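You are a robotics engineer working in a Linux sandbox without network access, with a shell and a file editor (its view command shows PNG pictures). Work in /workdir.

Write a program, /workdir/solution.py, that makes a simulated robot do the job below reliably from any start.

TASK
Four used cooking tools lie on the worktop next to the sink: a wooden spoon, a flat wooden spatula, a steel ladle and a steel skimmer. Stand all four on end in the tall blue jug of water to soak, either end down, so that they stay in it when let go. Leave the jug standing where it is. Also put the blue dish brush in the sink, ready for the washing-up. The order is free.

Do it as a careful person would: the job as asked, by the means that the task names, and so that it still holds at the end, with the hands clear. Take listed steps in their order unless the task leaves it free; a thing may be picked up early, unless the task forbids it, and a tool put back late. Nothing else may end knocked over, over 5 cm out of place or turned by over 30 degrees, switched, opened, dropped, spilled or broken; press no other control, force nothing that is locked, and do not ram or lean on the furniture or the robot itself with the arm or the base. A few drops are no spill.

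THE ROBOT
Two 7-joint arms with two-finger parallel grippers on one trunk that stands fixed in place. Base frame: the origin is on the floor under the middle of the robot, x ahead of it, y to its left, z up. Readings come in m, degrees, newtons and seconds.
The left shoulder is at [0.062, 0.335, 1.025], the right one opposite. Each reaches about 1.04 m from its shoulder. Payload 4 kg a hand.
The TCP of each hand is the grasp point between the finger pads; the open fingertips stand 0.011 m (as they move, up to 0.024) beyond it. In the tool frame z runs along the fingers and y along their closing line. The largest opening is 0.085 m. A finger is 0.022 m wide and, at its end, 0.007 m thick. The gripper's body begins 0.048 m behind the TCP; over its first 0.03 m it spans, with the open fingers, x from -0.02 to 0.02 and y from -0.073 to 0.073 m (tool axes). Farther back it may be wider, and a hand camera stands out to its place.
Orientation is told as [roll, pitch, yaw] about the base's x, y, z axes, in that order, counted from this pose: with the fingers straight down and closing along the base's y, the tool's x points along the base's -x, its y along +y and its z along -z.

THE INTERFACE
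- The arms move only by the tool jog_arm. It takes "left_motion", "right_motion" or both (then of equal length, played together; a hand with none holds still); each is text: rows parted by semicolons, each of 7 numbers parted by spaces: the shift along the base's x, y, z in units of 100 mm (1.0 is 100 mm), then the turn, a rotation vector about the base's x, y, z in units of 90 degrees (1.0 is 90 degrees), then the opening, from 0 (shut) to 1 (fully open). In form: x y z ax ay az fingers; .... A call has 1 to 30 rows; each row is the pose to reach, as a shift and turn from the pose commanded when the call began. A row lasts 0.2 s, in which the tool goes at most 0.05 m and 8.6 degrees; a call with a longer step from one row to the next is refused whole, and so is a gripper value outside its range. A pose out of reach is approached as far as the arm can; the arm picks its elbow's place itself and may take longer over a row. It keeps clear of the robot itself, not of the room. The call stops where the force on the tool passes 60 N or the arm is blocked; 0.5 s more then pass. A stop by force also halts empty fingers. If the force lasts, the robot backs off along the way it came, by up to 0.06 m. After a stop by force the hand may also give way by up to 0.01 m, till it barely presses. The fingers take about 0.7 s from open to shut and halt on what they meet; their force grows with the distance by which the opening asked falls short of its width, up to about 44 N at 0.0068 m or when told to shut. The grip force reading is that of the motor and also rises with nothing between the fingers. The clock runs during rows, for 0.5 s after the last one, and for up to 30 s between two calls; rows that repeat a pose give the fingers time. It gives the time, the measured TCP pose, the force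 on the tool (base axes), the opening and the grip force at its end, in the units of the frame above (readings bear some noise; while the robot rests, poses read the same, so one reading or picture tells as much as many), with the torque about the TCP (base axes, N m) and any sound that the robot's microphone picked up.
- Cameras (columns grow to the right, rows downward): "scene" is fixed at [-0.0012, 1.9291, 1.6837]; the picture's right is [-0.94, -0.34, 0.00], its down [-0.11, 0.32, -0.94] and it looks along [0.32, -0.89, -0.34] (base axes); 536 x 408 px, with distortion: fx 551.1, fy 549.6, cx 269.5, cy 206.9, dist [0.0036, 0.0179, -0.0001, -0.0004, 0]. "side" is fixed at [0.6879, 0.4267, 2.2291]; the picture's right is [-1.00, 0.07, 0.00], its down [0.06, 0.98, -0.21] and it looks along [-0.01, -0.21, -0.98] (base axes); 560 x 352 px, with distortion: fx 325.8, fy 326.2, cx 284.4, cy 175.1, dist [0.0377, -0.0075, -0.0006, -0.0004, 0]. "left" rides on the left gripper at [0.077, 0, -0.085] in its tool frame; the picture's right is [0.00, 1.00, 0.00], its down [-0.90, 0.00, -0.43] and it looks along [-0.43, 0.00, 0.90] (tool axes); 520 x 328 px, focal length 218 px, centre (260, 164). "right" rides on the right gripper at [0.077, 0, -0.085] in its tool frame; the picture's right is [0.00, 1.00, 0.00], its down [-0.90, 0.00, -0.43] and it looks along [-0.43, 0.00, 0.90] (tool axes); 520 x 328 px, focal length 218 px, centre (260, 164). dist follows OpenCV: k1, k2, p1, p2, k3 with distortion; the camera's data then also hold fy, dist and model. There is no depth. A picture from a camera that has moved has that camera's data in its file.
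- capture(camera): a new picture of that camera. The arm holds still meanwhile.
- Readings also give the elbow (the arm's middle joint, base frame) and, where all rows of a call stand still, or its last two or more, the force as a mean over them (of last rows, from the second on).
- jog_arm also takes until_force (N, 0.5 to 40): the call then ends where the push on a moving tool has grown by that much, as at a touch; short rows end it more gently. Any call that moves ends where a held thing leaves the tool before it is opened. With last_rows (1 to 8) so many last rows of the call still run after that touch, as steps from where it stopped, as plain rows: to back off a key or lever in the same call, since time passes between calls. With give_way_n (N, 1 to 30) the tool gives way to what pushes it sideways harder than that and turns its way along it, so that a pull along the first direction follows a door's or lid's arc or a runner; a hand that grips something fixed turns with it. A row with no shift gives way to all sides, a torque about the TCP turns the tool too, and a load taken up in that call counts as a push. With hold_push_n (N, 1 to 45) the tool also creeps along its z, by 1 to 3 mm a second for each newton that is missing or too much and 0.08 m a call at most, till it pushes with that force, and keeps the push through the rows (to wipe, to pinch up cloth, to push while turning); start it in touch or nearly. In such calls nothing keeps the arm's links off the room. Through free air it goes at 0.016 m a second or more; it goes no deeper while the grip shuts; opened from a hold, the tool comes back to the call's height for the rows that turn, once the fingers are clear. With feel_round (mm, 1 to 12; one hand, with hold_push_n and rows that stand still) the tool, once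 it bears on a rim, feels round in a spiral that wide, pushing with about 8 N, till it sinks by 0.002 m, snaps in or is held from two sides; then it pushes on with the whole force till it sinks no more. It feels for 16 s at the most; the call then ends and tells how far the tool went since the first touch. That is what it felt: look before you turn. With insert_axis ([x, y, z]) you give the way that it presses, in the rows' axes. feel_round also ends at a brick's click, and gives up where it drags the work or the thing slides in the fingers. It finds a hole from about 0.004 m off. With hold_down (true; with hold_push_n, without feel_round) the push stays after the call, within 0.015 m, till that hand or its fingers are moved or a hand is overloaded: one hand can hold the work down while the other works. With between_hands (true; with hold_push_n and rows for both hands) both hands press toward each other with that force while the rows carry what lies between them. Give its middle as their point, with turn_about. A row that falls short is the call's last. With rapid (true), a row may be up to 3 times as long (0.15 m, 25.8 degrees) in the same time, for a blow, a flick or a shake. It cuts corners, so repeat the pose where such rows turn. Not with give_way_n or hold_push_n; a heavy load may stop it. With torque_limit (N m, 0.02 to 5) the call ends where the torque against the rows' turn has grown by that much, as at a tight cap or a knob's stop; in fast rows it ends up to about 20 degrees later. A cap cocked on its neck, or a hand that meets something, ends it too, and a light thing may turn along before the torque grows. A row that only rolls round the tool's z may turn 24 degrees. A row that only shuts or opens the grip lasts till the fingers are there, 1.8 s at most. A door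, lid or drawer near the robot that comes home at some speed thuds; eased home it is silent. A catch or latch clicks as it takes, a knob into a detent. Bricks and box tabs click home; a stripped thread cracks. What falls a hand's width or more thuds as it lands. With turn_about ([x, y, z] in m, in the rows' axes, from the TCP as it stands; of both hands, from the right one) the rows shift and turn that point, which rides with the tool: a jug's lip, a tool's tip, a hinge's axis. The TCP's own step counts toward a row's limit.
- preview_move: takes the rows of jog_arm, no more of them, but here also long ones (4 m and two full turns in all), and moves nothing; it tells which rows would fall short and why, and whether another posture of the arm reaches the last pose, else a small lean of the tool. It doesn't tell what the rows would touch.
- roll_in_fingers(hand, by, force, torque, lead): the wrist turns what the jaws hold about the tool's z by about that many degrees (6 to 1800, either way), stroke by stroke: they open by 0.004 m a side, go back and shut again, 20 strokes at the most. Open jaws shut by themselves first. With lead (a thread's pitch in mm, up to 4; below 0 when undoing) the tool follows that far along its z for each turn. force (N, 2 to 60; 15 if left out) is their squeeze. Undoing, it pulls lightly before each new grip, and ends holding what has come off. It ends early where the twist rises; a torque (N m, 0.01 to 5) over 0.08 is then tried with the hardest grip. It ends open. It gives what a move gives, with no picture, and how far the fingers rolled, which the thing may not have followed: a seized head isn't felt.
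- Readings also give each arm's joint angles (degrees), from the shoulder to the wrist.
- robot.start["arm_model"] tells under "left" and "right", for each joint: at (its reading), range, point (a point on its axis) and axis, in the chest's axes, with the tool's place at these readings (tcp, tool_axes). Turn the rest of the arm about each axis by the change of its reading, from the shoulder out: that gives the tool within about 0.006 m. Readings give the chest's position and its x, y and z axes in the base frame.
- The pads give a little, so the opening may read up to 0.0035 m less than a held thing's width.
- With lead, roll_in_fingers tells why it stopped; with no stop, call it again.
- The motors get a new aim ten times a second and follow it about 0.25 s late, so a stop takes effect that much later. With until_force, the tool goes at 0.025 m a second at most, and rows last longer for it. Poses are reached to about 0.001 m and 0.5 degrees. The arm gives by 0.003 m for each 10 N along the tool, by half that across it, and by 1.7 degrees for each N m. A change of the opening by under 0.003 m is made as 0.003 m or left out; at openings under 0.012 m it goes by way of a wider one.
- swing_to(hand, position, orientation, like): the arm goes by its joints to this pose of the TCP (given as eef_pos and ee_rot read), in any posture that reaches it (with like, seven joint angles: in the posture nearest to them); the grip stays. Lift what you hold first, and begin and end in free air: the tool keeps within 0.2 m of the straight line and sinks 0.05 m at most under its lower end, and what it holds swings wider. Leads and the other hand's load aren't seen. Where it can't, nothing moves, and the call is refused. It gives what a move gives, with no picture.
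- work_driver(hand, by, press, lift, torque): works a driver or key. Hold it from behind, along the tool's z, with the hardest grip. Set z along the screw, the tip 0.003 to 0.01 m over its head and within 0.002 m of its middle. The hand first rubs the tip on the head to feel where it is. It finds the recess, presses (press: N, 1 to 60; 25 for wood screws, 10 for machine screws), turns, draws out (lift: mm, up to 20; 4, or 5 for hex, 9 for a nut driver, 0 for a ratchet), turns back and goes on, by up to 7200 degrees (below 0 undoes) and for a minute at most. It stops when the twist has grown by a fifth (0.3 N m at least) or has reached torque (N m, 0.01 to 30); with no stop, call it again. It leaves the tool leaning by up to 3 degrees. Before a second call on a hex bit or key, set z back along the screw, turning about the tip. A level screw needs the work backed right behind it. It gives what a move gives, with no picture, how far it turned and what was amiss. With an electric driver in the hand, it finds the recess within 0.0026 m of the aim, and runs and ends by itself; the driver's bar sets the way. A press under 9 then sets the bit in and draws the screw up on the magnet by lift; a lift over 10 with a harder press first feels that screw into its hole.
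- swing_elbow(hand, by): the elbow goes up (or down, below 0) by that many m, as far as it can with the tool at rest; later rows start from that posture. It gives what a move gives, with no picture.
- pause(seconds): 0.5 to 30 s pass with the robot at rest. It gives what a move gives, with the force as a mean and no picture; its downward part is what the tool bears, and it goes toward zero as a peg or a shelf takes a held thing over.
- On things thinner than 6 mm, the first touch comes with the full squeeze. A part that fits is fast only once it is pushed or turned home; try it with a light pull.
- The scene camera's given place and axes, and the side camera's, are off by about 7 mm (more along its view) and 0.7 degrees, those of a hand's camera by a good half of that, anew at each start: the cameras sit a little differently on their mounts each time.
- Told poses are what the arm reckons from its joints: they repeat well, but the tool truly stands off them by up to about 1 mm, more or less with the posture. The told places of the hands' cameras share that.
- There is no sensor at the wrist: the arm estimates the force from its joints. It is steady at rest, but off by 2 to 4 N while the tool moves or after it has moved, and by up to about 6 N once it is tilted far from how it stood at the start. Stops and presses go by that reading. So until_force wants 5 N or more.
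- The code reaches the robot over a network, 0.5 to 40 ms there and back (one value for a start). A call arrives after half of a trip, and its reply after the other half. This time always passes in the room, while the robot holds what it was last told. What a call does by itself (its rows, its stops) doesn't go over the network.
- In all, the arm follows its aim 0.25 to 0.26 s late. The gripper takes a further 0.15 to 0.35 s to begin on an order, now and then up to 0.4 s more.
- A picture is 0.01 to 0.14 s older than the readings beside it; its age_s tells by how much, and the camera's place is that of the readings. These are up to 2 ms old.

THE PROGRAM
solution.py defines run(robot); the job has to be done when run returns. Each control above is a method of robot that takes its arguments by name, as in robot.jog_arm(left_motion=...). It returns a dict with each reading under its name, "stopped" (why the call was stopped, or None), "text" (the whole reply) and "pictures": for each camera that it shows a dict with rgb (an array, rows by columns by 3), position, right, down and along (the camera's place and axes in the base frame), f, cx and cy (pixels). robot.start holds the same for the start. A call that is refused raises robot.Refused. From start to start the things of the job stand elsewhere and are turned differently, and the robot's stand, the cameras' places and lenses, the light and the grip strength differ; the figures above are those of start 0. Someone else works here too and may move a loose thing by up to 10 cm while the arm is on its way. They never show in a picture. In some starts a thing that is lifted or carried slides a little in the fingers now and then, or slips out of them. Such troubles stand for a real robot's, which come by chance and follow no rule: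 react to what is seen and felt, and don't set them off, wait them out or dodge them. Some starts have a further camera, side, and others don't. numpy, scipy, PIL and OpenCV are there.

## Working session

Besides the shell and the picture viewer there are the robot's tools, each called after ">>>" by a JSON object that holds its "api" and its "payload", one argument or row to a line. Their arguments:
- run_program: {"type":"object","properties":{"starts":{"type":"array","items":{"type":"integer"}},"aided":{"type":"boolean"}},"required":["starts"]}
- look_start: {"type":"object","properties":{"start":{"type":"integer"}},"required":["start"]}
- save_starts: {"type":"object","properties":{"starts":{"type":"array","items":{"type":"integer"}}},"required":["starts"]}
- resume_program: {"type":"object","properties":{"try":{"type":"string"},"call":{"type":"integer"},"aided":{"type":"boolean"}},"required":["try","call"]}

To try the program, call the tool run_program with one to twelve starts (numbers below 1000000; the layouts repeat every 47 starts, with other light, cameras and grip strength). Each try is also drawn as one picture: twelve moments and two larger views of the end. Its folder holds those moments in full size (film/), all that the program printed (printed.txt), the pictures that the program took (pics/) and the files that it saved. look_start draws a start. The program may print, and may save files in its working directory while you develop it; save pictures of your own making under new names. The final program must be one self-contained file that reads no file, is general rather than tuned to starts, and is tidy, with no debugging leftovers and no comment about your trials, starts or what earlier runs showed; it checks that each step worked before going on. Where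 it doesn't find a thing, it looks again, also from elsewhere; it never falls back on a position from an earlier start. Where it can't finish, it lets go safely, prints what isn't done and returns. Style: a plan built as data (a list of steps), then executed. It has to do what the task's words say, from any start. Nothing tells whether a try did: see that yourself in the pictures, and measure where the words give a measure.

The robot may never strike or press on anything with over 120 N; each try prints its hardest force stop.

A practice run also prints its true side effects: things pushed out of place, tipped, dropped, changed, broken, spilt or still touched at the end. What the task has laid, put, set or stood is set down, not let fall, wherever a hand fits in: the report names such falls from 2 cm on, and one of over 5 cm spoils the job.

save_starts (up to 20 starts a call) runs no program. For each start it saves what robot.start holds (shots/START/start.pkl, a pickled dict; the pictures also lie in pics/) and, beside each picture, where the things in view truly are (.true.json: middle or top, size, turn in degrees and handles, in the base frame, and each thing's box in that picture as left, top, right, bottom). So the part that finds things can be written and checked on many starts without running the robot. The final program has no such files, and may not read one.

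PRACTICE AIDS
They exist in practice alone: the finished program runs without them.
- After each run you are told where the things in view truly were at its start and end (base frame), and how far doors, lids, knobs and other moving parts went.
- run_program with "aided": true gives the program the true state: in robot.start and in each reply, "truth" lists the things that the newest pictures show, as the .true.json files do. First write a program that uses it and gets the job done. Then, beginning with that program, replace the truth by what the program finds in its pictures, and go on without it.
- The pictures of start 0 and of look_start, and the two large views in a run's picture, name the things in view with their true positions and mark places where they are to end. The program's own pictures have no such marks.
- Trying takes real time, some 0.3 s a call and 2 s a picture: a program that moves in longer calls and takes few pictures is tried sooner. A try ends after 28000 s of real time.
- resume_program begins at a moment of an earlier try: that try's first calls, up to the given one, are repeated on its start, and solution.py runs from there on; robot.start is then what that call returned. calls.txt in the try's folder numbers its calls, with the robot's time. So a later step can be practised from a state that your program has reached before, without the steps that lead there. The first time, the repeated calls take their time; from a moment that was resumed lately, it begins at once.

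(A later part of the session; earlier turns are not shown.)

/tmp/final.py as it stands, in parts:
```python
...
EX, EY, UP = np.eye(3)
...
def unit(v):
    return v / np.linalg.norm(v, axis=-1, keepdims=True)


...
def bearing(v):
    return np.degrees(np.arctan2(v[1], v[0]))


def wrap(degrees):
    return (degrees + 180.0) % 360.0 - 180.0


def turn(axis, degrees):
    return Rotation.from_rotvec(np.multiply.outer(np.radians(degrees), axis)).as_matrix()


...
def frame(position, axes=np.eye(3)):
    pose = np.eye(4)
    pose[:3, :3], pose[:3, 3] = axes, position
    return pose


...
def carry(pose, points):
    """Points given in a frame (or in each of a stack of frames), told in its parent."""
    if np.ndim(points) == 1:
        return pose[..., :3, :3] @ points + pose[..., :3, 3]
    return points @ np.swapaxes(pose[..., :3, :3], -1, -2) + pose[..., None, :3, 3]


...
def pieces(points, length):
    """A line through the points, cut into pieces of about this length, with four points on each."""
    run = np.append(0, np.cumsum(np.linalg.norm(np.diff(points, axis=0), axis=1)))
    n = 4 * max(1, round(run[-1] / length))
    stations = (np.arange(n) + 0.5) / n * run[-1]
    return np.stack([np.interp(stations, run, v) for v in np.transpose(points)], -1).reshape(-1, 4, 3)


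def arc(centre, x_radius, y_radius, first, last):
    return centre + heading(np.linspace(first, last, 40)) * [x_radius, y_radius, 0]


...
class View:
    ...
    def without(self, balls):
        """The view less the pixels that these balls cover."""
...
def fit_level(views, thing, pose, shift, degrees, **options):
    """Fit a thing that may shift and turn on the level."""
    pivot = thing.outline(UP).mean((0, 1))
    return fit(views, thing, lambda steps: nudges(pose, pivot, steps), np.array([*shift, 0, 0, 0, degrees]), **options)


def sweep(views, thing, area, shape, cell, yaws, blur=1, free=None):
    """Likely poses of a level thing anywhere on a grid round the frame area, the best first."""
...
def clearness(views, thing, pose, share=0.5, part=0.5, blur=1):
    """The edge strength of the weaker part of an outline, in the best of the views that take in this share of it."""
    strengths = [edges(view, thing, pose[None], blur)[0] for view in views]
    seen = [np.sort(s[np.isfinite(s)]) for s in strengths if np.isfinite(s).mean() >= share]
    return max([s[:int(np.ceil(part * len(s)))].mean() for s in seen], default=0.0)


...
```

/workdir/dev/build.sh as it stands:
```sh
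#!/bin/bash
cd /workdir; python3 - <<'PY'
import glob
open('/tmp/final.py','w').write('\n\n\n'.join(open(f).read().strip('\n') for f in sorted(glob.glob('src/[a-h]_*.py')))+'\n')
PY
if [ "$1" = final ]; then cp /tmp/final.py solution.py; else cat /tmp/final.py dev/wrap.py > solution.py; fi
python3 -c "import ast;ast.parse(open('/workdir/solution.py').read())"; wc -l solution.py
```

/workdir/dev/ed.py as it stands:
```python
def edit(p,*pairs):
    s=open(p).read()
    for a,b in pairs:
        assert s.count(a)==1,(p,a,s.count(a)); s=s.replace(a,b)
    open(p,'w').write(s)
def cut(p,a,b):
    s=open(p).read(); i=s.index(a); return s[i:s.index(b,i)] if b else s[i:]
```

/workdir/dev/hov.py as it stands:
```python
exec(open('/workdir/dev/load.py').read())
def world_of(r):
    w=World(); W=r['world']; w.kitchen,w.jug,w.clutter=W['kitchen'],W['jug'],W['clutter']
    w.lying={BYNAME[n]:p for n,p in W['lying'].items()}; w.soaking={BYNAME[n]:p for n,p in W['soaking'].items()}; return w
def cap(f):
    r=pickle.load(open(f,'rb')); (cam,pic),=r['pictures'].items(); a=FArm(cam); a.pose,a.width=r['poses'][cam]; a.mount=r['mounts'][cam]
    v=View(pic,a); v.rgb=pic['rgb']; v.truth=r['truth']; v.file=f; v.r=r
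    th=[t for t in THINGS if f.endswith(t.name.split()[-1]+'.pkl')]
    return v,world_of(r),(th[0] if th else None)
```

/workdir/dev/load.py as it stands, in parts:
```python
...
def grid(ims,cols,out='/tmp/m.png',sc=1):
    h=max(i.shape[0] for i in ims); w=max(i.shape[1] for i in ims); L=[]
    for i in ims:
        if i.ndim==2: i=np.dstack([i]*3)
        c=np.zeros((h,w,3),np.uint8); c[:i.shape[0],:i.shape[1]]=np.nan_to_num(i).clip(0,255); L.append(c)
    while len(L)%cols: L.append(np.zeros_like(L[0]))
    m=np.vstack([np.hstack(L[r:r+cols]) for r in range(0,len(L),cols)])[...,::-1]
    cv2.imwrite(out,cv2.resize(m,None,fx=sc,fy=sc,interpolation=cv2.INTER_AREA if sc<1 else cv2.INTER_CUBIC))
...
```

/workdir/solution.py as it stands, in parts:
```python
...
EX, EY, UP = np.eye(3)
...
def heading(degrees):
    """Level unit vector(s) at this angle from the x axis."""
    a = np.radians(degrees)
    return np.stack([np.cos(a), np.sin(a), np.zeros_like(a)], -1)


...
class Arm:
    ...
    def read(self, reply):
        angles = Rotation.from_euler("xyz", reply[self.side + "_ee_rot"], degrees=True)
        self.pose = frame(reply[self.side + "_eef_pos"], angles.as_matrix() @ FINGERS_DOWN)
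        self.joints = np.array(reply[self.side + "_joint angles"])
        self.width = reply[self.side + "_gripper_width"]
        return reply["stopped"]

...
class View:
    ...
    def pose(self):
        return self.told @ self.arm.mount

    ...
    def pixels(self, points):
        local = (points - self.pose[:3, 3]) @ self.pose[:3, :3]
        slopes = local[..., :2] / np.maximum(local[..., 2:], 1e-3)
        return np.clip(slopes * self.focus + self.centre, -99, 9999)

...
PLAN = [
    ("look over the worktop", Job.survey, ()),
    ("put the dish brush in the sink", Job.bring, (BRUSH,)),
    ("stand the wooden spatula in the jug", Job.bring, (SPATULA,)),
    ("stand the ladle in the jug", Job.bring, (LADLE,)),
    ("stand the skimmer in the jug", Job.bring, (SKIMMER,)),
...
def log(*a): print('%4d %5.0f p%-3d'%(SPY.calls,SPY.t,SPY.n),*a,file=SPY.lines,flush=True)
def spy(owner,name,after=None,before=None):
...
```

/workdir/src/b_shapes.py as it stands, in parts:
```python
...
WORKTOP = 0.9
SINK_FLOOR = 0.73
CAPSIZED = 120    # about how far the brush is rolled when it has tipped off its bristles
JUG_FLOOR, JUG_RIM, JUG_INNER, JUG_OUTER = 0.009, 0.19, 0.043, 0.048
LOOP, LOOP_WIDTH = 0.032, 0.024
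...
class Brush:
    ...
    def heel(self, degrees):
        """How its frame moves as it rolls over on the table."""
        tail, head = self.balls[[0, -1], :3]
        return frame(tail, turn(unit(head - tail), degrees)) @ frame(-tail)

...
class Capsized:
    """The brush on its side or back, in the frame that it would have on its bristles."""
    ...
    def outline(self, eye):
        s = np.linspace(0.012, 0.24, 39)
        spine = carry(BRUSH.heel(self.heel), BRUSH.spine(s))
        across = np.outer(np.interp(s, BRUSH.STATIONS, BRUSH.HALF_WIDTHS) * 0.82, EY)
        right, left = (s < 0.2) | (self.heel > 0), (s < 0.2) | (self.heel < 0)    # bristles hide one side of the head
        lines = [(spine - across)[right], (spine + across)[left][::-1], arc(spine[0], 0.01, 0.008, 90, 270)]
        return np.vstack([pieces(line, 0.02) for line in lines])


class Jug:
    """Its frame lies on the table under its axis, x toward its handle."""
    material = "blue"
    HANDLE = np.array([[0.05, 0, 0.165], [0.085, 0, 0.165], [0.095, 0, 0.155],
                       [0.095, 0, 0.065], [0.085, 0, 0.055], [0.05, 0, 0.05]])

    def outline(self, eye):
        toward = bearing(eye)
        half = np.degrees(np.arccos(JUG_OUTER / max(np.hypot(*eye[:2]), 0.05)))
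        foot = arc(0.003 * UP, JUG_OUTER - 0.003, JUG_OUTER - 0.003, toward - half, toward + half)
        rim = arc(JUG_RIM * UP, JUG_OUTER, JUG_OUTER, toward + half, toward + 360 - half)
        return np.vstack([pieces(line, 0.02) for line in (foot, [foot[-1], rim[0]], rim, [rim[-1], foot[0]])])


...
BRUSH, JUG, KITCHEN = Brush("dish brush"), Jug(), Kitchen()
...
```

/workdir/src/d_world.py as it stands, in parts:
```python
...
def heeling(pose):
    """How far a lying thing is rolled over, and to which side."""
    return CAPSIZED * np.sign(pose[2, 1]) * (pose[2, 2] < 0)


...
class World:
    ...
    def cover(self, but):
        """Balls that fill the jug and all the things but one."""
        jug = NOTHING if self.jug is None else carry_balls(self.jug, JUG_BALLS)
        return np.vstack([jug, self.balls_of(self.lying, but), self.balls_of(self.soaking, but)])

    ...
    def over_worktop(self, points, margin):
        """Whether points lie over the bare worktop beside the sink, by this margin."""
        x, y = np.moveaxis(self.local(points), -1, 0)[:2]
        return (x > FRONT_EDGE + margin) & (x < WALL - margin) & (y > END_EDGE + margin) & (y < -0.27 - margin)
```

```bash
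cd /workdir && cat > dev/probe_tilt.py <<'E'

def see(tag):
    r=SPY.r.capture(camera='scene'); b=[t for t in r['truth'] if t['name']=='dish brush']
    if not b: r=SPY.r.capture(camera=SPY.job.busy.side); b=[t for t in r['truth'] if t['name']=='dish brush']
    a=SPY.job.busy
    if b:
        t=b[0]; y=np.cross(UP,heading(float(t['yaw']))); sg=np.sign((np.array(t['handles'][0])-t['centre'])@y)
        log('     TILT',tag,sg*t['tilt'],'z',t['centre'][2],'w',a.width,'hand roll %.0f'%np.degrees(np.arctan2(a.pose[:3,2]@y,-a.pose[2,2])))
spy(Job,'take',lambda r,dt,s,g: see('lifted'))
spy(Job,'let_go',lambda r,dt,s,o: see('open'),lambda s,o: see('down'))
spy(Job,'set_down',lambda r,dt,s,o: see('back'))
PLAN[:]=[PLAN[0],PLAN[1],PLAN[-1]]
E
dev/build.sh; cat dev/probe_tilt.py >> solution.py; echo "ATTEMPTS=4" >> solution.py
python3 - <<'E'
exec(open('/workdir/dev/hov.py').read())
ims=[]
for f in ['034_start11/cap_009*','034_start11/cap_015*','034_start11/cap_011*','034_start11/cap_027*','033_start9/cap_011*','033_start9/cap_016*']:
    v,w,th=cap(glob.glob('runs/'+f)[0]); c=np.array(v.truth['dish brush']['centre']); u,q=(2*v.pixels(c)).astype(int)
    ims.append(np.pad(cv2.resize(v.rgb,None,fx=2,fy=2,interpolation=cv2.INTER_CUBIC),((250,250),(200,200),(0,0)))[max(q,0):q+500,max(u,0):u+400])
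grid(ims,6,sc=0.65)
E
```

```text
1944 solution.py
```

>>> {"api": "resume_program", "payload": {
  "try": "031_start9",
  "call": 86,
  "aided": true
}}

```text
start 9: the program ran to its end; ended at 425 s after 71 calls; force stops 0; side effects: dish brush tipped; dish brush was let fall 3 cm into its place; picture: runs/035_start9/film.png
truly, at the start (base frame, m): wooden spoon middle [0.527, -0.488, 0.904], turned -45.0 degrees; enamel jug middle [0.515, -0.882, 0.995], turned 79.0 degrees; wooden spatula middle [0.41, -0.449, 0.904], turned -45.0 degrees; ladle middle [0.266, -0.759, 0.913], turned 113.0 degrees; skimmer middle [0.225, -0.661, 0.902], turned -45.0 degrees; dish brush middle [0.636, -0.617, 0.92], turned -122.0 degrees; sink bowl inside top [0.889, -0.267, 0.73], turned -135.0 degrees
truly, at the end (base frame, m): wooden spoon middle [0.525, -0.488, 0.904], turned -45.0 degrees; enamel jug middle [0.515, -0.882, 0.995], turned 79.0 degrees; wooden spatula middle [0.41, -0.449, 0.904], turned -45.0 degrees; ladle middle [0.266, -0.759, 0.913], turned 113.0 degrees; skimmer middle [0.225, -0.661, 0.902], turned -45.0 degrees; dish brush middle [0.637, -0.596, 0.916], turned -25.0 degrees; sink bowl inside top [0.889, -0.267, 0.73], turned -135.0 degrees
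truly, parts that move: tap lever turns from 0 (shut) to 40 (open) degrees: -0 at the start, -0 to -0 on the way, -0 at the end; tap spout turns from 0 (shut) to 60 (open) degrees: 0 at the start, 0 to 0 on the way, 0 at the end
Not done: put the dish brush in the sink (the dish brush is not where it was).
calls 65 pics 19 t 425.1 troubles: {'dish brush is not where it was': 2, 'dish brush slipped out of fingers': 1}
```

```bash
cd /workdir && grep "TILT\|TROUBLE\|relay.*68" runs/035_start9/log.txt | cut -c1-140
```

```text
  18   306 p9     move brush right [0.16 1.   0.   0.   0.  ] relay to [-0.069 -0.468  0.909] heel 120->68 3.3s
  25   323 p10       TILT lifted 144.0 z 0.959 w 0.0172 hand roll -0
  31   333 p10       TILT down 90.0 z 0.932 w 0.0172 hand roll -51
  32   334 p10       TILT open -142.0 z 0.912 w 0.0344 hand roll -51
  33   336 p10       TILT back -142.0 z 0.912 w 0.0344 hand roll -51
  37   342 p11    move brush right [0.16 1.   0.   0.   0.  ] relay to [-0.059 -0.42   0.909] heel -120->-68 3.2s
  40   351 p12  TROUBLE in advance the dish brush is not where it was
  43   362 p13    move brush right [0.16 1.   0.   0.   0.  ] relay to [-0.058 -0.418  0.909] heel -120->-68 3.7s
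  49   379 p13  TROUBLE in advance the dish brush slipped out of the fingers
  49   379 p13       TILT down -101.0 z 0.916 w 0.0 hand roll 0
  50   381 p13       TILT open -104.0 z 0.916 w 0.04 hand roll 0
  61   412 p18    move brush right [0.16 1.   0.   0.   0.  ] relay to [-0.043 -0.389  0.909] heel -120->-68 4.4s
  64   421 p19  TROUBLE in advance the dish brush is not where it was
```

View /tmp/m.png

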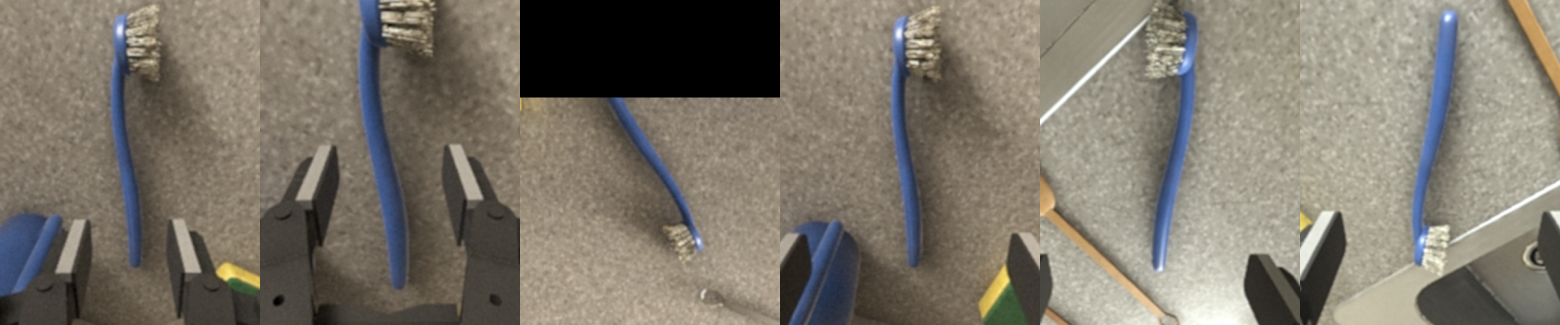

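```bash
cd /workdir && python3 - <<'E'
exec(open('dev/ed.py').read())
edit('src/b_shapes.py',
('''CAPSIZED = 120    # about how far the brush is rolled when it has tipped off its bristles
''','''RIGHTING = {138: 100, 102: 45}    # the brush's roll on its back and on its side, and how far to turn it back to
'''),
(cut('src/b_shapes.py',"        s = np.linspace(0.012, 0.24, 39)","class Jug"),'''        s, rolled = np.linspace(0.012, 0.24, 39), BRUSH.heel(self.heel)
        spine, sideways = carry(rolled, BRUSH.spine(s)), unit(np.cross(eye - 0.02 * UP, EX))
        _, broad, thin = sideways @ rolled[:3, :3]
        across = np.outer(np.hypot(broad * np.interp(s, BRUSH.STATIONS, BRUSH.HALF_WIDTHS), thin * TH), sideways)
        right, left = (s < 0.2) | (self.heel > 0), (s < 0.2) | (self.heel < 0)    # bristles hide one side of the head
        lines = [(spine - across)[right], (spine + across)[left][::-1], arc(spine[0], 0.01, 0.007, 90, 270)]
        return np.vstack([pieces(line, 0.02) for line in lines])
TH=0.006

'''))
edit('src/d_world.py',('''    return CAPSIZED * np.sign(pose[2, 1]) * (pose[2, 2] < 0)''','''    roll = np.degrees(np.arctan2(pose[2, 1], pose[2, 2]))
    return min([0, *RIGHTING], key=lambda heel: abs(heel - abs(roll))) * int(np.sign(roll))'''))
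E
cat > dev/caps2.py <<'E'
exec(open('/workdir/dev/hov.py').read())
from multiprocessing import Pool
def true_brush(t):
    c=np.array(t['centre']); h=np.array(t['handles'][0]); x=heading(float(t['yaw'])); y=np.cross(UP,x)
    return c,x,(np.sign((h-c)@y) or 1)*t['tilt']
def one(a):
    global TH
    f,TH=a
    v,w,th=cap(f); t=v.truth.get('dish brush')
    if t is None or t['centre'][2]>0.93 or t['centre'][2]<0.9 or w.kitchen is None: return None
    c,x,roll=true_brush(t); u=v.pixels(c)
    if not(60<u[0]<460 and 40<u[1]<280): return None
    views=[v.without(w.cover(BRUSH))]
    area = w.kitchen @ frame([0, -0.63, WORKTOP])
    g=sweep(views, BRUSH, area, (380, 440), 0.002, np.arange(0, 360, 3), free=lambda grid: w.over_worktop(grid, -0.06))[:5]
    line,s0=max([fit_level(views,BRUSH,p,(0.012,0.004),1.5) for p in g],key=lambda r:r[1])
    ends = line, line @ frame(BRUSH.length * EX, turn(UP, 180))
    fits = [(*fit_level(views, Capsized(h), end, (0.025, 0.008), 3, blurs=(4, 3, 2, 2, 1, 1)), h) for end in ends for h in (138,102,-102,-138)]
    fits.sort(key=lambda r:-r[1]); P,s1,h=fits[0]
    off=np.round(1000*P[:3,:3].T@(c-carry(P@BRUSH.heel(h),np.array([0.125,0,0.02]))))
    return dict(f=f,roll=roll,s0=s0,c0=clearness(views,BRUSH,line),s1=s1,h=h,s2=fits[1][1],h2=fits[1][2],c1=clearness(views,Capsized(h),P),c2=clearness(views,Capsized(h),P,blur=2),dyaw=wrap(bearing(P[:3,0])-t['yaw']),off=off)
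if __name__=='__main__':
    fs=sorted(glob.glob('runs/03[1-5]_*/cap_*look*')+glob.glob('runs/03[1-5]_*/cap_*pic*')+glob.glob('runs/02[347]_*/cap_*look_brush*')+glob.glob('runs/03[2-5]_*/cap_006*')+glob.glob('runs/027_*/cap_006*'))
    for th in map(float,sys.argv[1:]):
        R=[r for r in Pool().map(one,[(f,th) for f in fs]) if r]; pickle.dump(R,open('/tmp/R.pkl','wb'))
        for name,lo,hi in (('up',-1,20),('side',80,115),('back',125,160)):
            Q=[r for r in R if lo<abs(r['roll'])<hi]; q=lambda fn:np.percentile([fn(r) for r in Q],[0,10,50,90,100]).round(2)
            print(th,name,len(Q),'s1-s0',q(lambda r:r['s1']-r['s0']),'s1',q(lambda r:r['s1']),'c0',q(lambda r:r['c0']),'c1',q(lambda r:r['c1']),'c2',q(lambda r:r['c2']))
            if lo>0:
                for r in Q:
                    if abs(r['h']-r['roll'])>20 or abs(r['dyaw'])>8 or abs(r['off'][0])>12: print('    ',r['f'][5:],r['roll'],r['h'],'dyaw%.0f'%r['dyaw'],r['off'],'%.2f %.2f'%(r['s1'],r['s2']),r['h2'])
E
nproc; OMP_NUM_THREADS=1 timeout 560 python3 dev/caps2.py 0.005 0.0065
```

```text
2
0.005 up 82 s1-s0 [-0.09 -0.04 -0.01  0.03  0.07] s1 [0.26 0.39 0.44 0.49 0.51] c0 [0.46 0.53 0.6  0.66 0.67] c1 [0.4  0.5  0.56 0.64 0.67] c2 [0.49 0.62 0.68 0.72 0.73]
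0.005 side 18 s1-s0 [0.24 0.28 0.35 0.36 0.37] s1 [0.38 0.42 0.47 0.47 0.47] c0 [0.   0.01 0.01 0.04 0.19] c1 [0.52 0.57 0.62 0.63 0.63] c2 [0.57 0.69 0.72 0.72 0.73]
0.005 back 51 s1-s0 [0.07 0.18 0.23 0.27 0.31] s1 [0.31 0.39 0.43 0.46 0.5 ] c0 [0.06 0.08 0.14 0.23 0.45] c1 [0.39 0.45 0.55 0.61 0.67] c2 [0.46 0.55 0.65 0.7  0.76]
     023_start73/cap_011_look_brush.pkl -142.0 -102 dyaw-176 [-31.   0.  -2.] 0.46 0.45 -102
     023_start73/cap_018_look_brush.pkl -142.0 -102 dyaw-176 [-31.  -3.  -2.] 0.46 0.46 -138
     023_start73/cap_027_look_brush.pkl -142.0 -102 dyaw-177 [-33.  -4.  -2.] 0.47 0.45 -138
     031_start13/cap_050_look_brush.pkl 138.0 102 dyaw-2 [15.  2. -1.] 0.39 0.35 -102
     031_start9/cap_024_look_brush.pkl 145.0 138 dyaw-4 [15. -1.  3.] 0.34 0.33 -102
     031_start9/cap_026_look_brush.pkl 145.0 -102 dyaw172 [-37.  -2.   1.] 0.34 0.33 -102
     031_start9/cap_028_look_brush.pkl 145.0 138 dyaw-3 [22. -2.  3.] 0.31 0.31 -102
     031_start9/cap_029_look_brush.pkl 138.0 -102 dyaw170 [-45.  -3.  -1.] 0.42 0.41 138
     031_start9/cap_033_look_brush.pkl 138.0 -102 dyaw170 [-50.  -3.  -1.] 0.40 0.39 102
     031_start9/cap_034_look_brush.pkl 138.0 -102 dyaw170 [-48.  -3.  -1.] 0.41 0.39 102
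     031_start9/cap_036_look_brush.pkl 138.0 -102 dyaw170 [-48.  -3.  -1.] 0.42 0.40 102
     031_start9/cap_037_look_brush.pkl 138.0 102 dyaw-1 [ 7. -3. -1.] 0.40 0.40 -102
     031_start9/cap_039_look_brush.pkl 138.0 -102 dyaw170 [-49.  -3.  -1.] 0.42 0.41 138
     031_start9/cap_040_look_brush.pkl 138.0 102 dyaw-1 [ 6. -3. -1.] 0.41 0.39 -102
     032_start47/cap_013_look_brush.pkl 138.0 102 dyaw-4 [ 4.  4. -1.] 0.48 0.47 138
     033_start9/cap_009_look_brush.pkl 145.0 138 dyaw-3 [17. -1.  3.] 0.34 0.32 -102
     033_start9/cap_021_look_brush.pkl 138.0 102 dyaw-1 [ 5. -3. -1.] 0.39 0.38 -102
     033_start9/cap_023_look_brush.pkl 138.0 102 dyaw-1 [ 5. -3. -1.] 0.39 0.39 -102
     035_start9/cap_006_near.pkl 145.0 102 dyaw-4 [10.  7.  1.] 0.50 0.49 138
     035_start9/cap_009_look_brush.pkl 145.0 138 dyaw-3 [24. -2.  3.] 0.34 0.33 -102
0.0065 up 82 s1-s0 [-0.09 -0.04 -0.01  0.04  0.09] s1 [0.27 0.39 0.44 0.49 0.51] c0 [0.46 0.53 0.6  0.66 0.67] c1 [0.42 0.5  0.57 0.63 0.66] c2 [0.55 0.63 0.68 0.72 0.74]
0.0065 side 18 s1-s0 [0.23 0.3  0.33 0.34 0.34] s1 [0.35 0.42 0.44 0.45 0.49] c0 [0.   0.01 0.01 0.04 0.19] c1 [0.55 0.57 0.58 0.6  0.64] c2 [0.67 0.69 0.7  0.72 0.73]
0.0065 back 51 s1-s0 [0.06 0.19 0.25 0.28 0.32] s1 [0.32 0.38 0.44 0.47 0.5 ] c0 [0.06 0.08 0.14 0.23 0.45] c1 [0.45 0.47 0.57 0.63 0.67] c2 [0.49 0.57 0.65 0.72 0.76]
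     023_start73/cap_011_look_brush.pkl -142.0 -102 dyaw-176 [-30.   2.  -2.] 0.46 0.45 -102
     023_start73/cap_016_look_brush.pkl -142.0 -102 dyaw-177 [-30.  -1.  -2.] 0.46 0.45 -138
     023_start73/cap_018_look_brush.pkl -142.0 -102 dyaw-177 [-30.  -1.  -2.] 0.46 0.45 -138
     023_start73/cap_027_look_brush.pkl -142.0 -102 dyaw-177 [-33.  -2.  -2.] 0.46 0.45 -138
     031_start9/cap_024_look_brush.pkl 145.0 102 dyaw177 [-13.  -2.   1.] 0.34 0.34 138
     031_start9/cap_026_look_brush.pkl 145.0 138 dyaw-4 [25. -1.  3.] 0.34 0.32 102
     031_start9/cap_028_look_brush.pkl 145.0 102 dyaw-1 [ 3. -3.  1.] 0.32 0.31 138
     031_start9/cap_029_look_brush.pkl 138.0 102 dyaw-2 [ 4. -2. -1.] 0.42 0.42 138
     031_start9/cap_031_look_brush.pkl 138.0 102 dyaw-2 [ 4. -2. -1.] 0.43 0.41 138
     031_start9/cap_033_look_brush.pkl 138.0 102 dyaw-2 [ 4. -2. -1.] 0.42 0.39 138
     031_start9/cap_034_look_brush.pkl 138.0 102 dyaw-2 [ 6. -2. -1.] 0.43 0.39 -102
     031_start9/cap_036_look_brush.pkl 138.0 102 dyaw-3 [ 7. -2. -1.] 0.42 0.40 -102
     031_start9/cap_037_look_brush.pkl 138.0 102 dyaw-2 [ 6. -3. -1.] 0.42 0.38 -102
     031_start9/cap_040_look_brush.pkl 138.0 102 dyaw-2 [ 6. -2. -1.] 0.41 0.38 -102
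     033_start9/cap_009_look_brush.pkl 145.0 138 dyaw-3 [18. -1.  3.] 0.33 0.32 102
     033_start9/cap_021_look_brush.pkl 138.0 102 dyaw-1 [ 5. -3. -1.] 0.41 0.38 -102
     033_start9/cap_023_look_brush.pkl 138.0 102 dyaw-2 [ 4. -1. -1.] 0.39 0.36 138
     035_start9/cap_009_look_brush.pkl 145.0 138 dyaw-4 [21. -1.  3.] 0.33 0.32 102
```

```bash
cd /workdir && ls src dev && wc -l src/* && cat dev/build.sh dev/ed.py && cat src/a_head.py src/b_shapes.py
```

```text
dev:
aided_job.py
base.py
build.sh
caps.py
caps2.py
collect.py
ed.py
hov.py
load.py
mc.py
mont.py
plantest.py
probe_brush.py
probe_capsize.py
probe_roll.py
probe_tilt.py
ptest.py
tconv.py
truth.py
vis.py
wrap.py

src:
a_head.py
b_shapes.py
c_arm.py
d_world.py
e_plan.py
f_view.py
g_fit.py
h_job.py
  117 src/a_head.py
  178 src/b_shapes.py
  131 src/c_arm.py
  131 src/d_world.py
  436 src/e_plan.py
  129 src/f_view.py
  248 src/g_fit.py
  478 src/h_job.py
 1848 total
#!/bin/bash
cd /workdir; python3 - <<'PY'
import glob
open('/tmp/final.py','w').write('\n\n\n'.join(open(f).read().strip('\n') for f in sorted(glob.glob('src/[a-h]_*.py')))+'\n')
PY
if [ "$1" = final ]; then cp /tmp/final.py solution.py; else cat /tmp/final.py dev/wrap.py > solution.py; fi
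python3 -c "import ast;ast.parse(open('/workdir/solution.py').read())"; wc -l solution.py
def edit(p,*pairs):
    s=open(p).read()
    for a,b in pairs:
        assert s.count(a)==1,(p,a,s.count(a)); s=s.replace(a,b)
    open(p,'w').write(s)
def cut(p,a,b):
    s=open(p).read(); i=s.index(a); return s[i:s.index(b,i)] if b else s[i:]
"""Stand four cooking tools in the blue jug and put the dish brush in the sink.

The hands' cameras find the sink, the jug and the things by fitting known outlines to their pictures. Each tool is
pinched by its handle, swung upright, lowered loop first until it is felt on the jug's floor, and leant on the rim.
Lengths are in metres, angles in degrees; a pose is a 4 by 4 matrix; a ball is a row of x, y, z and its radius.
"""
import contextlib
import copy
import itertools
from dataclasses import dataclass

import cv2
import numpy as np
from scipy import optimize
from scipy.spatial.transform import Rotation

EX, EY, UP = np.eye(3)
FINGERS_DOWN = np.diag([-1.0, 1.0, -1.0])


class Trouble(Exception):
    """A step could not be done as planned."""


class NoWay(Trouble):
    """As things lie now, there is no plan for a step."""


# ---------------------------------------------------------------- geometry

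def unit(v):
    return v / np.linalg.norm(v, axis=-1, keepdims=True)


def heading(degrees):
    """Level unit vector(s) at this angle from the x axis."""
    a = np.radians(degrees)
    return np.stack([np.cos(a), np.sin(a), np.zeros_like(a)], -1)


def bearing(v):
    return np.degrees(np.arctan2(v[1], v[0]))


def wrap(degrees):
    return (degrees + 180.0) % 360.0 - 180.0


def turn(axis, degrees):
    return Rotation.from_rotvec(np.multiply.outer(np.radians(degrees), axis)).as_matrix()


def facing(yaw, tilt):
    """The axes of a hand with its camera on top, tilted up from fingers down toward this bearing."""
    return turn(UP, yaw) @ turn(EY, -tilt) @ turn(UP, 180) @ FINGERS_DOWN


def frame(position, axes=np.eye(3)):
    pose = np.eye(4)
    pose[:3, :3], pose[:3, 3] = axes, position
    return pose


def shifted(pose, shift):
    return frame(pose[:3, 3] + shift, pose[:3, :3])


def carry(pose, points):
    """Points given in a frame (or in each of a stack of frames), told in its parent."""
    if np.ndim(points) == 1:
        return pose[..., :3, :3] @ points + pose[..., :3, 3]
    return points @ np.swapaxes(pose[..., :3, :3], -1, -2) + pose[..., None, :3, 3]


def difference(a, b):
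    """Shift and rotation vector that lead from pose a to pose b."""
    return b[:3, 3] - a[:3, 3], Rotation.from_matrix(b[:3, :3] @ a[:3, :3].T).as_rotvec()


def between(a, b, step, step_degrees):
    """Evenly spaced poses after a, up to b."""
    shift, spin = difference(a, b)
    n = int(max(1, np.ceil(np.linalg.norm(shift) / step), np.ceil(np.degrees(np.linalg.norm(spin)) / step_degrees)))
    return [frame(a[:3, 3] + shift * k / n, Rotation.from_rotvec(spin * k / n).as_matrix() @ a[:3, :3])
            for k in range(1, n + 1)]


def beads(a, b, radius, spacing=None):
    """Balls that fill the rod from a to b."""
    n = int(np.ceil(np.linalg.norm(np.subtract(b, a)) / (spacing or 1.2 * radius))) + 1
    return np.c_[np.linspace(a, b, n), np.full(n, radius)]


def carry_balls(pose, balls):
    return np.c_[carry(pose, balls[:, :3]), balls[:, 3]]


def pieces(points, length):
    """A line through the points, cut into pieces of about this length, with four points on each."""
    run = np.append(0, np.cumsum(np.linalg.norm(np.diff(points, axis=0), axis=1)))
    n = 4 * max(1, round(run[-1] / length))
    stations = (np.arange(n) + 0.5) / n * run[-1]
    return np.stack([np.interp(stations, run, v) for v in np.transpose(points)], -1).reshape(-1, 4, 3)


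def arc(centre, x_radius, y_radius, first, last):
    return centre + heading(np.linspace(first, last, 40)) * [x_radius, y_radius, 0]


def silhouette(points, eye):
    """The closed line round a convex body's points, counterclockwise as seen from the eye."""
    sight = unit(eye - points.mean(0))
    across = unit(np.cross(sight, EX))
    flat = (points - eye) @ np.c_[np.cross(across, sight), across] / ((eye - points) @ sight)[:, None]
    hull = cv2.convexHull(1000 * flat.astype(np.float32), returnPoints=False).ravel()
    return points[np.append(hull, hull[0])]


# ---------------------------------------------------------------- shapes of the things and of the room

WORKTOP = 0.9
SINK_FLOOR = 0.73
RIGHTING = {138: 100, 102: 45}    # the brush's roll on its back and on its side, and how far to turn it back to
JUG_FLOOR, JUG_RIM, JUG_INNER, JUG_OUTER = 0.009, 0.19, 0.043, 0.048
LOOP, LOOP_WIDTH = 0.032, 0.024
BOWL = ((1.0, -0.013), (0.77, 0.005), (0.4, 0.012))    # rings of the ladle's bowl: share of its width, height


@dataclass(frozen=True)
class Utensil:
    """A flat tool. Its frame lies at the end of its hanging loop, x toward its head, z across its flat."""
    name: str
    material: str
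    length: float
    neck: float
    handle_width: float
    head_width: float
    head_thickness: float
    head: str

    @property
    def rest(self):
        """Height of its middle plane when it lies on a table."""
        return self.head_thickness / 2

    def spine(self, s):
        return np.array([s, 0.0, 0.0])

    def half_width(self, s):
        """Half of the head's width at s."""
        t = (2 * s - self.length - self.neck) / (self.length - self.neck)
        return self.head_width / 2 * (np.abs(t) <= 1 if self.head == "blade" else np.sqrt(np.clip(1 - t * t, 0, 1)))

    @property
    def balls(self):
        r = max(0.006, 0.8 * self.rest)
        parts = [beads([0.004, 0, 0], [self.neck, 0, 0], 0.005, 0.009),
                 beads([0.016, -0.008, 0], [0.016, 0.008, 0], 0.004, 0.02)]
        for s in np.linspace(self.neck + r, self.length - r, 6):
            y = max(self.half_width(s) - r, 0)
            parts.append(beads([s, -y, 0], [s, y, 0], r, 0.016))
        return np.vstack(parts)

    def outline(self, eye):
        """Pieces of its outline, which run counterclockwise as seen from the eye."""
        w, h, start, end = self.handle_width / 2, self.head_width / 2, self.neck, self.length
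        lines = [[[LOOP, -w, 0], [start, -w, 0]], [[start, w, 0], [LOOP, w, 0]],
                 arc(LOOP / 2 * EX, LOOP / 2, LOOP_WIDTH / 2, 40, 320)]
        if self.head == "blade":
            corners = [[start, -w, 0], [start, -h, 0], [end, -h, 0], [end, h, 0], [start, h, 0], [start, w, 0]]
            lines += zip(corners, corners[1:])
        if self.head == "ribbed":
            lines += [[[s, -0.01, 0], [s, 0.01, 0]] for s in np.arange(start + 0.03, end - 0.03, 0.005)]
        if self.material == "grey":
            lines += [[[start + 0.007, -w, 0], [start + 0.007, w, 0]], [[LOOP, w, 0], [LOOP, -w, 0]]] * 2
        rings = [arc([(start + end) / 2, 0, z], share * (end - start) / 2, share * h, -166, 166)
                 for share, z in (BOWL if self.head == "bowl" else [(1.0, 0.0)])]
        if self.head == "bowl":
            lines.append(rings[1])
        if eye[2] < 0:
            lines = [line[::-1] for line in lines]
        if self.head != "blade":
            lines.append(silhouette(np.vstack(rings), eye))
        return np.vstack([pieces(line, 0.02) for line in lines])


@dataclass(frozen=True)
class Brush:
    """The dish brush. Its frame lies on the table under its tail, x toward its head."""
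    name: str
    length: float = 0.25
    handle_width: float = 0.022
    rest: float = 0.0
    material: str = "blue"
    STATIONS = (0.005, 0.02, 0.06, 0.105, 0.125, 0.165, 0.195, 0.225)
    HEIGHTS = (0.007, 0.008, 0.013, 0.018, 0.022, 0.030, 0.032, 0.028)
    HALF_WIDTHS = (0.007, 0.012, 0.0135, 0.011, 0.010, 0.009, 0.009, 0.010)
    BALANCE = 0.16    # the station at which it hangs level

    def spine(self, s):
        return np.array([s, 0 * s, np.interp(s, self.STATIONS, self.HEIGHTS)]).T

    def heel(self, degrees):
        """How its frame moves as it rolls over on the table."""
        tail, head = self.balls[[0, -1], :3]
        return frame(tail, turn(unit(head - tail), degrees)) @ frame(-tail)

    @property
    def balls(self):
        s = np.linspace(0.01, 0.2, 14)
        handle = np.c_[self.spine(s), np.interp(s, self.STATIONS, self.HALF_WIDTHS)]
        return np.vstack([handle, [0.225, 0, 0.022, 0.025]])

    def outline(self, eye):
        s = np.linspace(0.012, 0.2, 30)
        across = np.outer(np.interp(s, self.STATIONS, self.HALF_WIDTHS), EY)
        lines = [self.spine(s) - across, arc([0.224, 0, 0.027], 0.02, 0.02, -140, 140), (self.spine(s) + across)[::-1],
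                 arc(self.spine(0.011), 0.011, 0.011, 90, 270)]
        return np.vstack([pieces(line, 0.02) for line in lines])


@dataclass(frozen=True)
class Capsized:
    """The brush on its side or back, in the frame that it would have on its bristles."""
    heel: float
    material = "blue"

    def outline(self, eye):
        s, rolled = np.linspace(0.012, 0.24, 39), BRUSH.heel(self.heel)
        spine, sideways = carry(rolled, BRUSH.spine(s)), unit(np.cross(eye - 0.02 * UP, EX))
        _, broad, thin = sideways @ rolled[:3, :3]
        across = np.outer(np.hypot(broad * np.interp(s, BRUSH.STATIONS, BRUSH.HALF_WIDTHS), thin * TH), sideways)
        right, left = (s < 0.2) | (self.heel > 0), (s < 0.2) | (self.heel < 0)    # bristles hide one side of the head
        lines = [(spine - across)[right], (spine + across)[left][::-1], arc(spine[0], 0.01, 0.007, 90, 270)]
        return np.vstack([pieces(line, 0.02) for line in lines])
TH=0.006

class Jug:
    """Its frame lies on the table under its axis, x toward its handle."""
    material = "blue"
    HANDLE = np.array([[0.05, 0, 0.165], [0.085, 0, 0.165], [0.095, 0, 0.155],
                       [0.095, 0, 0.065], [0.085, 0, 0.055], [0.05, 0, 0.05]])

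    def outline(self, eye):
        toward = bearing(eye)
        half = np.degrees(np.arccos(JUG_OUTER / max(np.hypot(*eye[:2]), 0.05)))
        foot = arc(0.003 * UP, JUG_OUTER - 0.003, JUG_OUTER - 0.003, toward - half, toward + half)
        rim = arc(JUG_RIM * UP, JUG_OUTER, JUG_OUTER, toward + half, toward + 360 - half)
        return np.vstack([pieces(line, 0.02) for line in (foot, [foot[-1], rim[0]], rim, [rim[-1], foot[0]])])


class Kitchen:
    """Its frame lies on the floor under the middle of the sink, x toward the wall."""
    material = "grey"

    def outline(self, eye):
        corners = [(FRONT_EDGE, 0.5), (FRONT_EDGE, END_EDGE), (WALL, END_EDGE), (WALL, 0.5)]
        lines = list(zip(corners, corners[1:]))
        for x, y in ((0.186, 0.228), (-0.186, -0.228)):
            lines += [[(x, -0.8 * y), (x, 0.8 * y)], [(0.8 * x, y), (-0.8 * x, y)]]
        return np.vstack([pieces(np.c_[line, [WORKTOP] * 2], 0.07) for line in lines])


SPATULA = Utensil("wooden spatula", "wood", 0.320, 0.232, 0.012, 0.056, 0.004, "blade")
SPOON = Utensil("wooden spoon", "wood", 0.310, 0.230, 0.012, 0.050, 0.010, "oval")
LADLE = Utensil("ladle", "grey", 0.318, 0.242, 0.012, 0.076, 0.026, "bowl")
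SKIMMER = Utensil("skimmer", "grey", 0.338, 0.242, 0.012, 0.096, 0.004, "ribbed")
BRUSH, JUG, KITCHEN = Brush("dish brush"), Jug(), Kitchen()

FRONT_EDGE, WALL, END_EDGE = -0.31, 0.353, -1.005
SINK_HALF = (0.173, 0.218)
FURNITURE = np.array([                                # boxes in the kitchen's frame, the sink unit first
    [[FRONT_EDGE, END_EDGE, 0], [WALL, -SINK_HALF[1], WORKTOP]],
    [[FRONT_EDGE, SINK_HALF[1], 0], [WALL, 2, WORKTOP]],
    [[FRONT_EDGE, -0.3, 0], [-SINK_HALF[0], 0.3, WORKTOP + 0.003]],
    [[SINK_HALF[0], -0.3, 0], [WALL, 0.3, WORKTOP + 0.003]],
    [[FRONT_EDGE, -0.3, 0], [WALL, 0.3, SINK_FLOOR]],
    [[WALL, -2, 0], [1, 2, 3]],
    [[0.02, -0.025, 1.11], [0.27, 0.025, 1.28]],      # tap spout
    [[0.19, -0.11, 0.9], [0.29, 0.05, 1.15]],         # tap body and lever
    [[0.285, -0.765, 1.155], [WALL, -0.675, 1.25]],   # pan that hangs on the wall
    [[0.315, -0.735, 1.25], [WALL, -0.705, 1.45]],    # its handle
    [[0.28, -0.96, 1.44], [WALL, -0.25, 1.55]],       # hook rail
    [[0.15, -1.05, 1.6], [WALL, 0.3, 2.0]],           # shelf
    [[0.0, 0.25, 1.4], [WALL, 2, 2.2]],               # wall cupboard
    [[-0.25, 0.33, 0.9], [WALL, 2, 1.3]],             # things beyond the sink
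])
# Boxes in the base frame: what the arms keep out of until the sink is found, and the robot's own trunk.
UNEXPLORED = np.array([[[0.2, -2, 0], [2, 2, 1.08]], [[0.7, -2, 0], [2, 2, 3]],
                       [[-2, 0.9, 0], [2, 2, 3]], [[-2, -2, 0], [2, -0.9, 3]]])
TRUNK = np.array([[[-0.12, -0.43, 0.0], [0.15, 0.43, 0.76]], [[-0.14, -0.05, 0.7], [0.02, 0.05, 1.7]],
                  [[-0.14, -0.1, 1.45], [0.1, 0.1, 1.75]]])
JUG_FITTINGS = np.vstack([beads(a, b, 0.009) for a, b in zip(JUG.HANDLE, JUG.HANDLE[1:])] + [[-0.055, 0, 0.183, 0.007]])
JUG_BALLS = np.vstack([beads([0, 0, 0.02], [0, 0, 0.17], 0.052, 0.02), JUG_FITTINGS])
```

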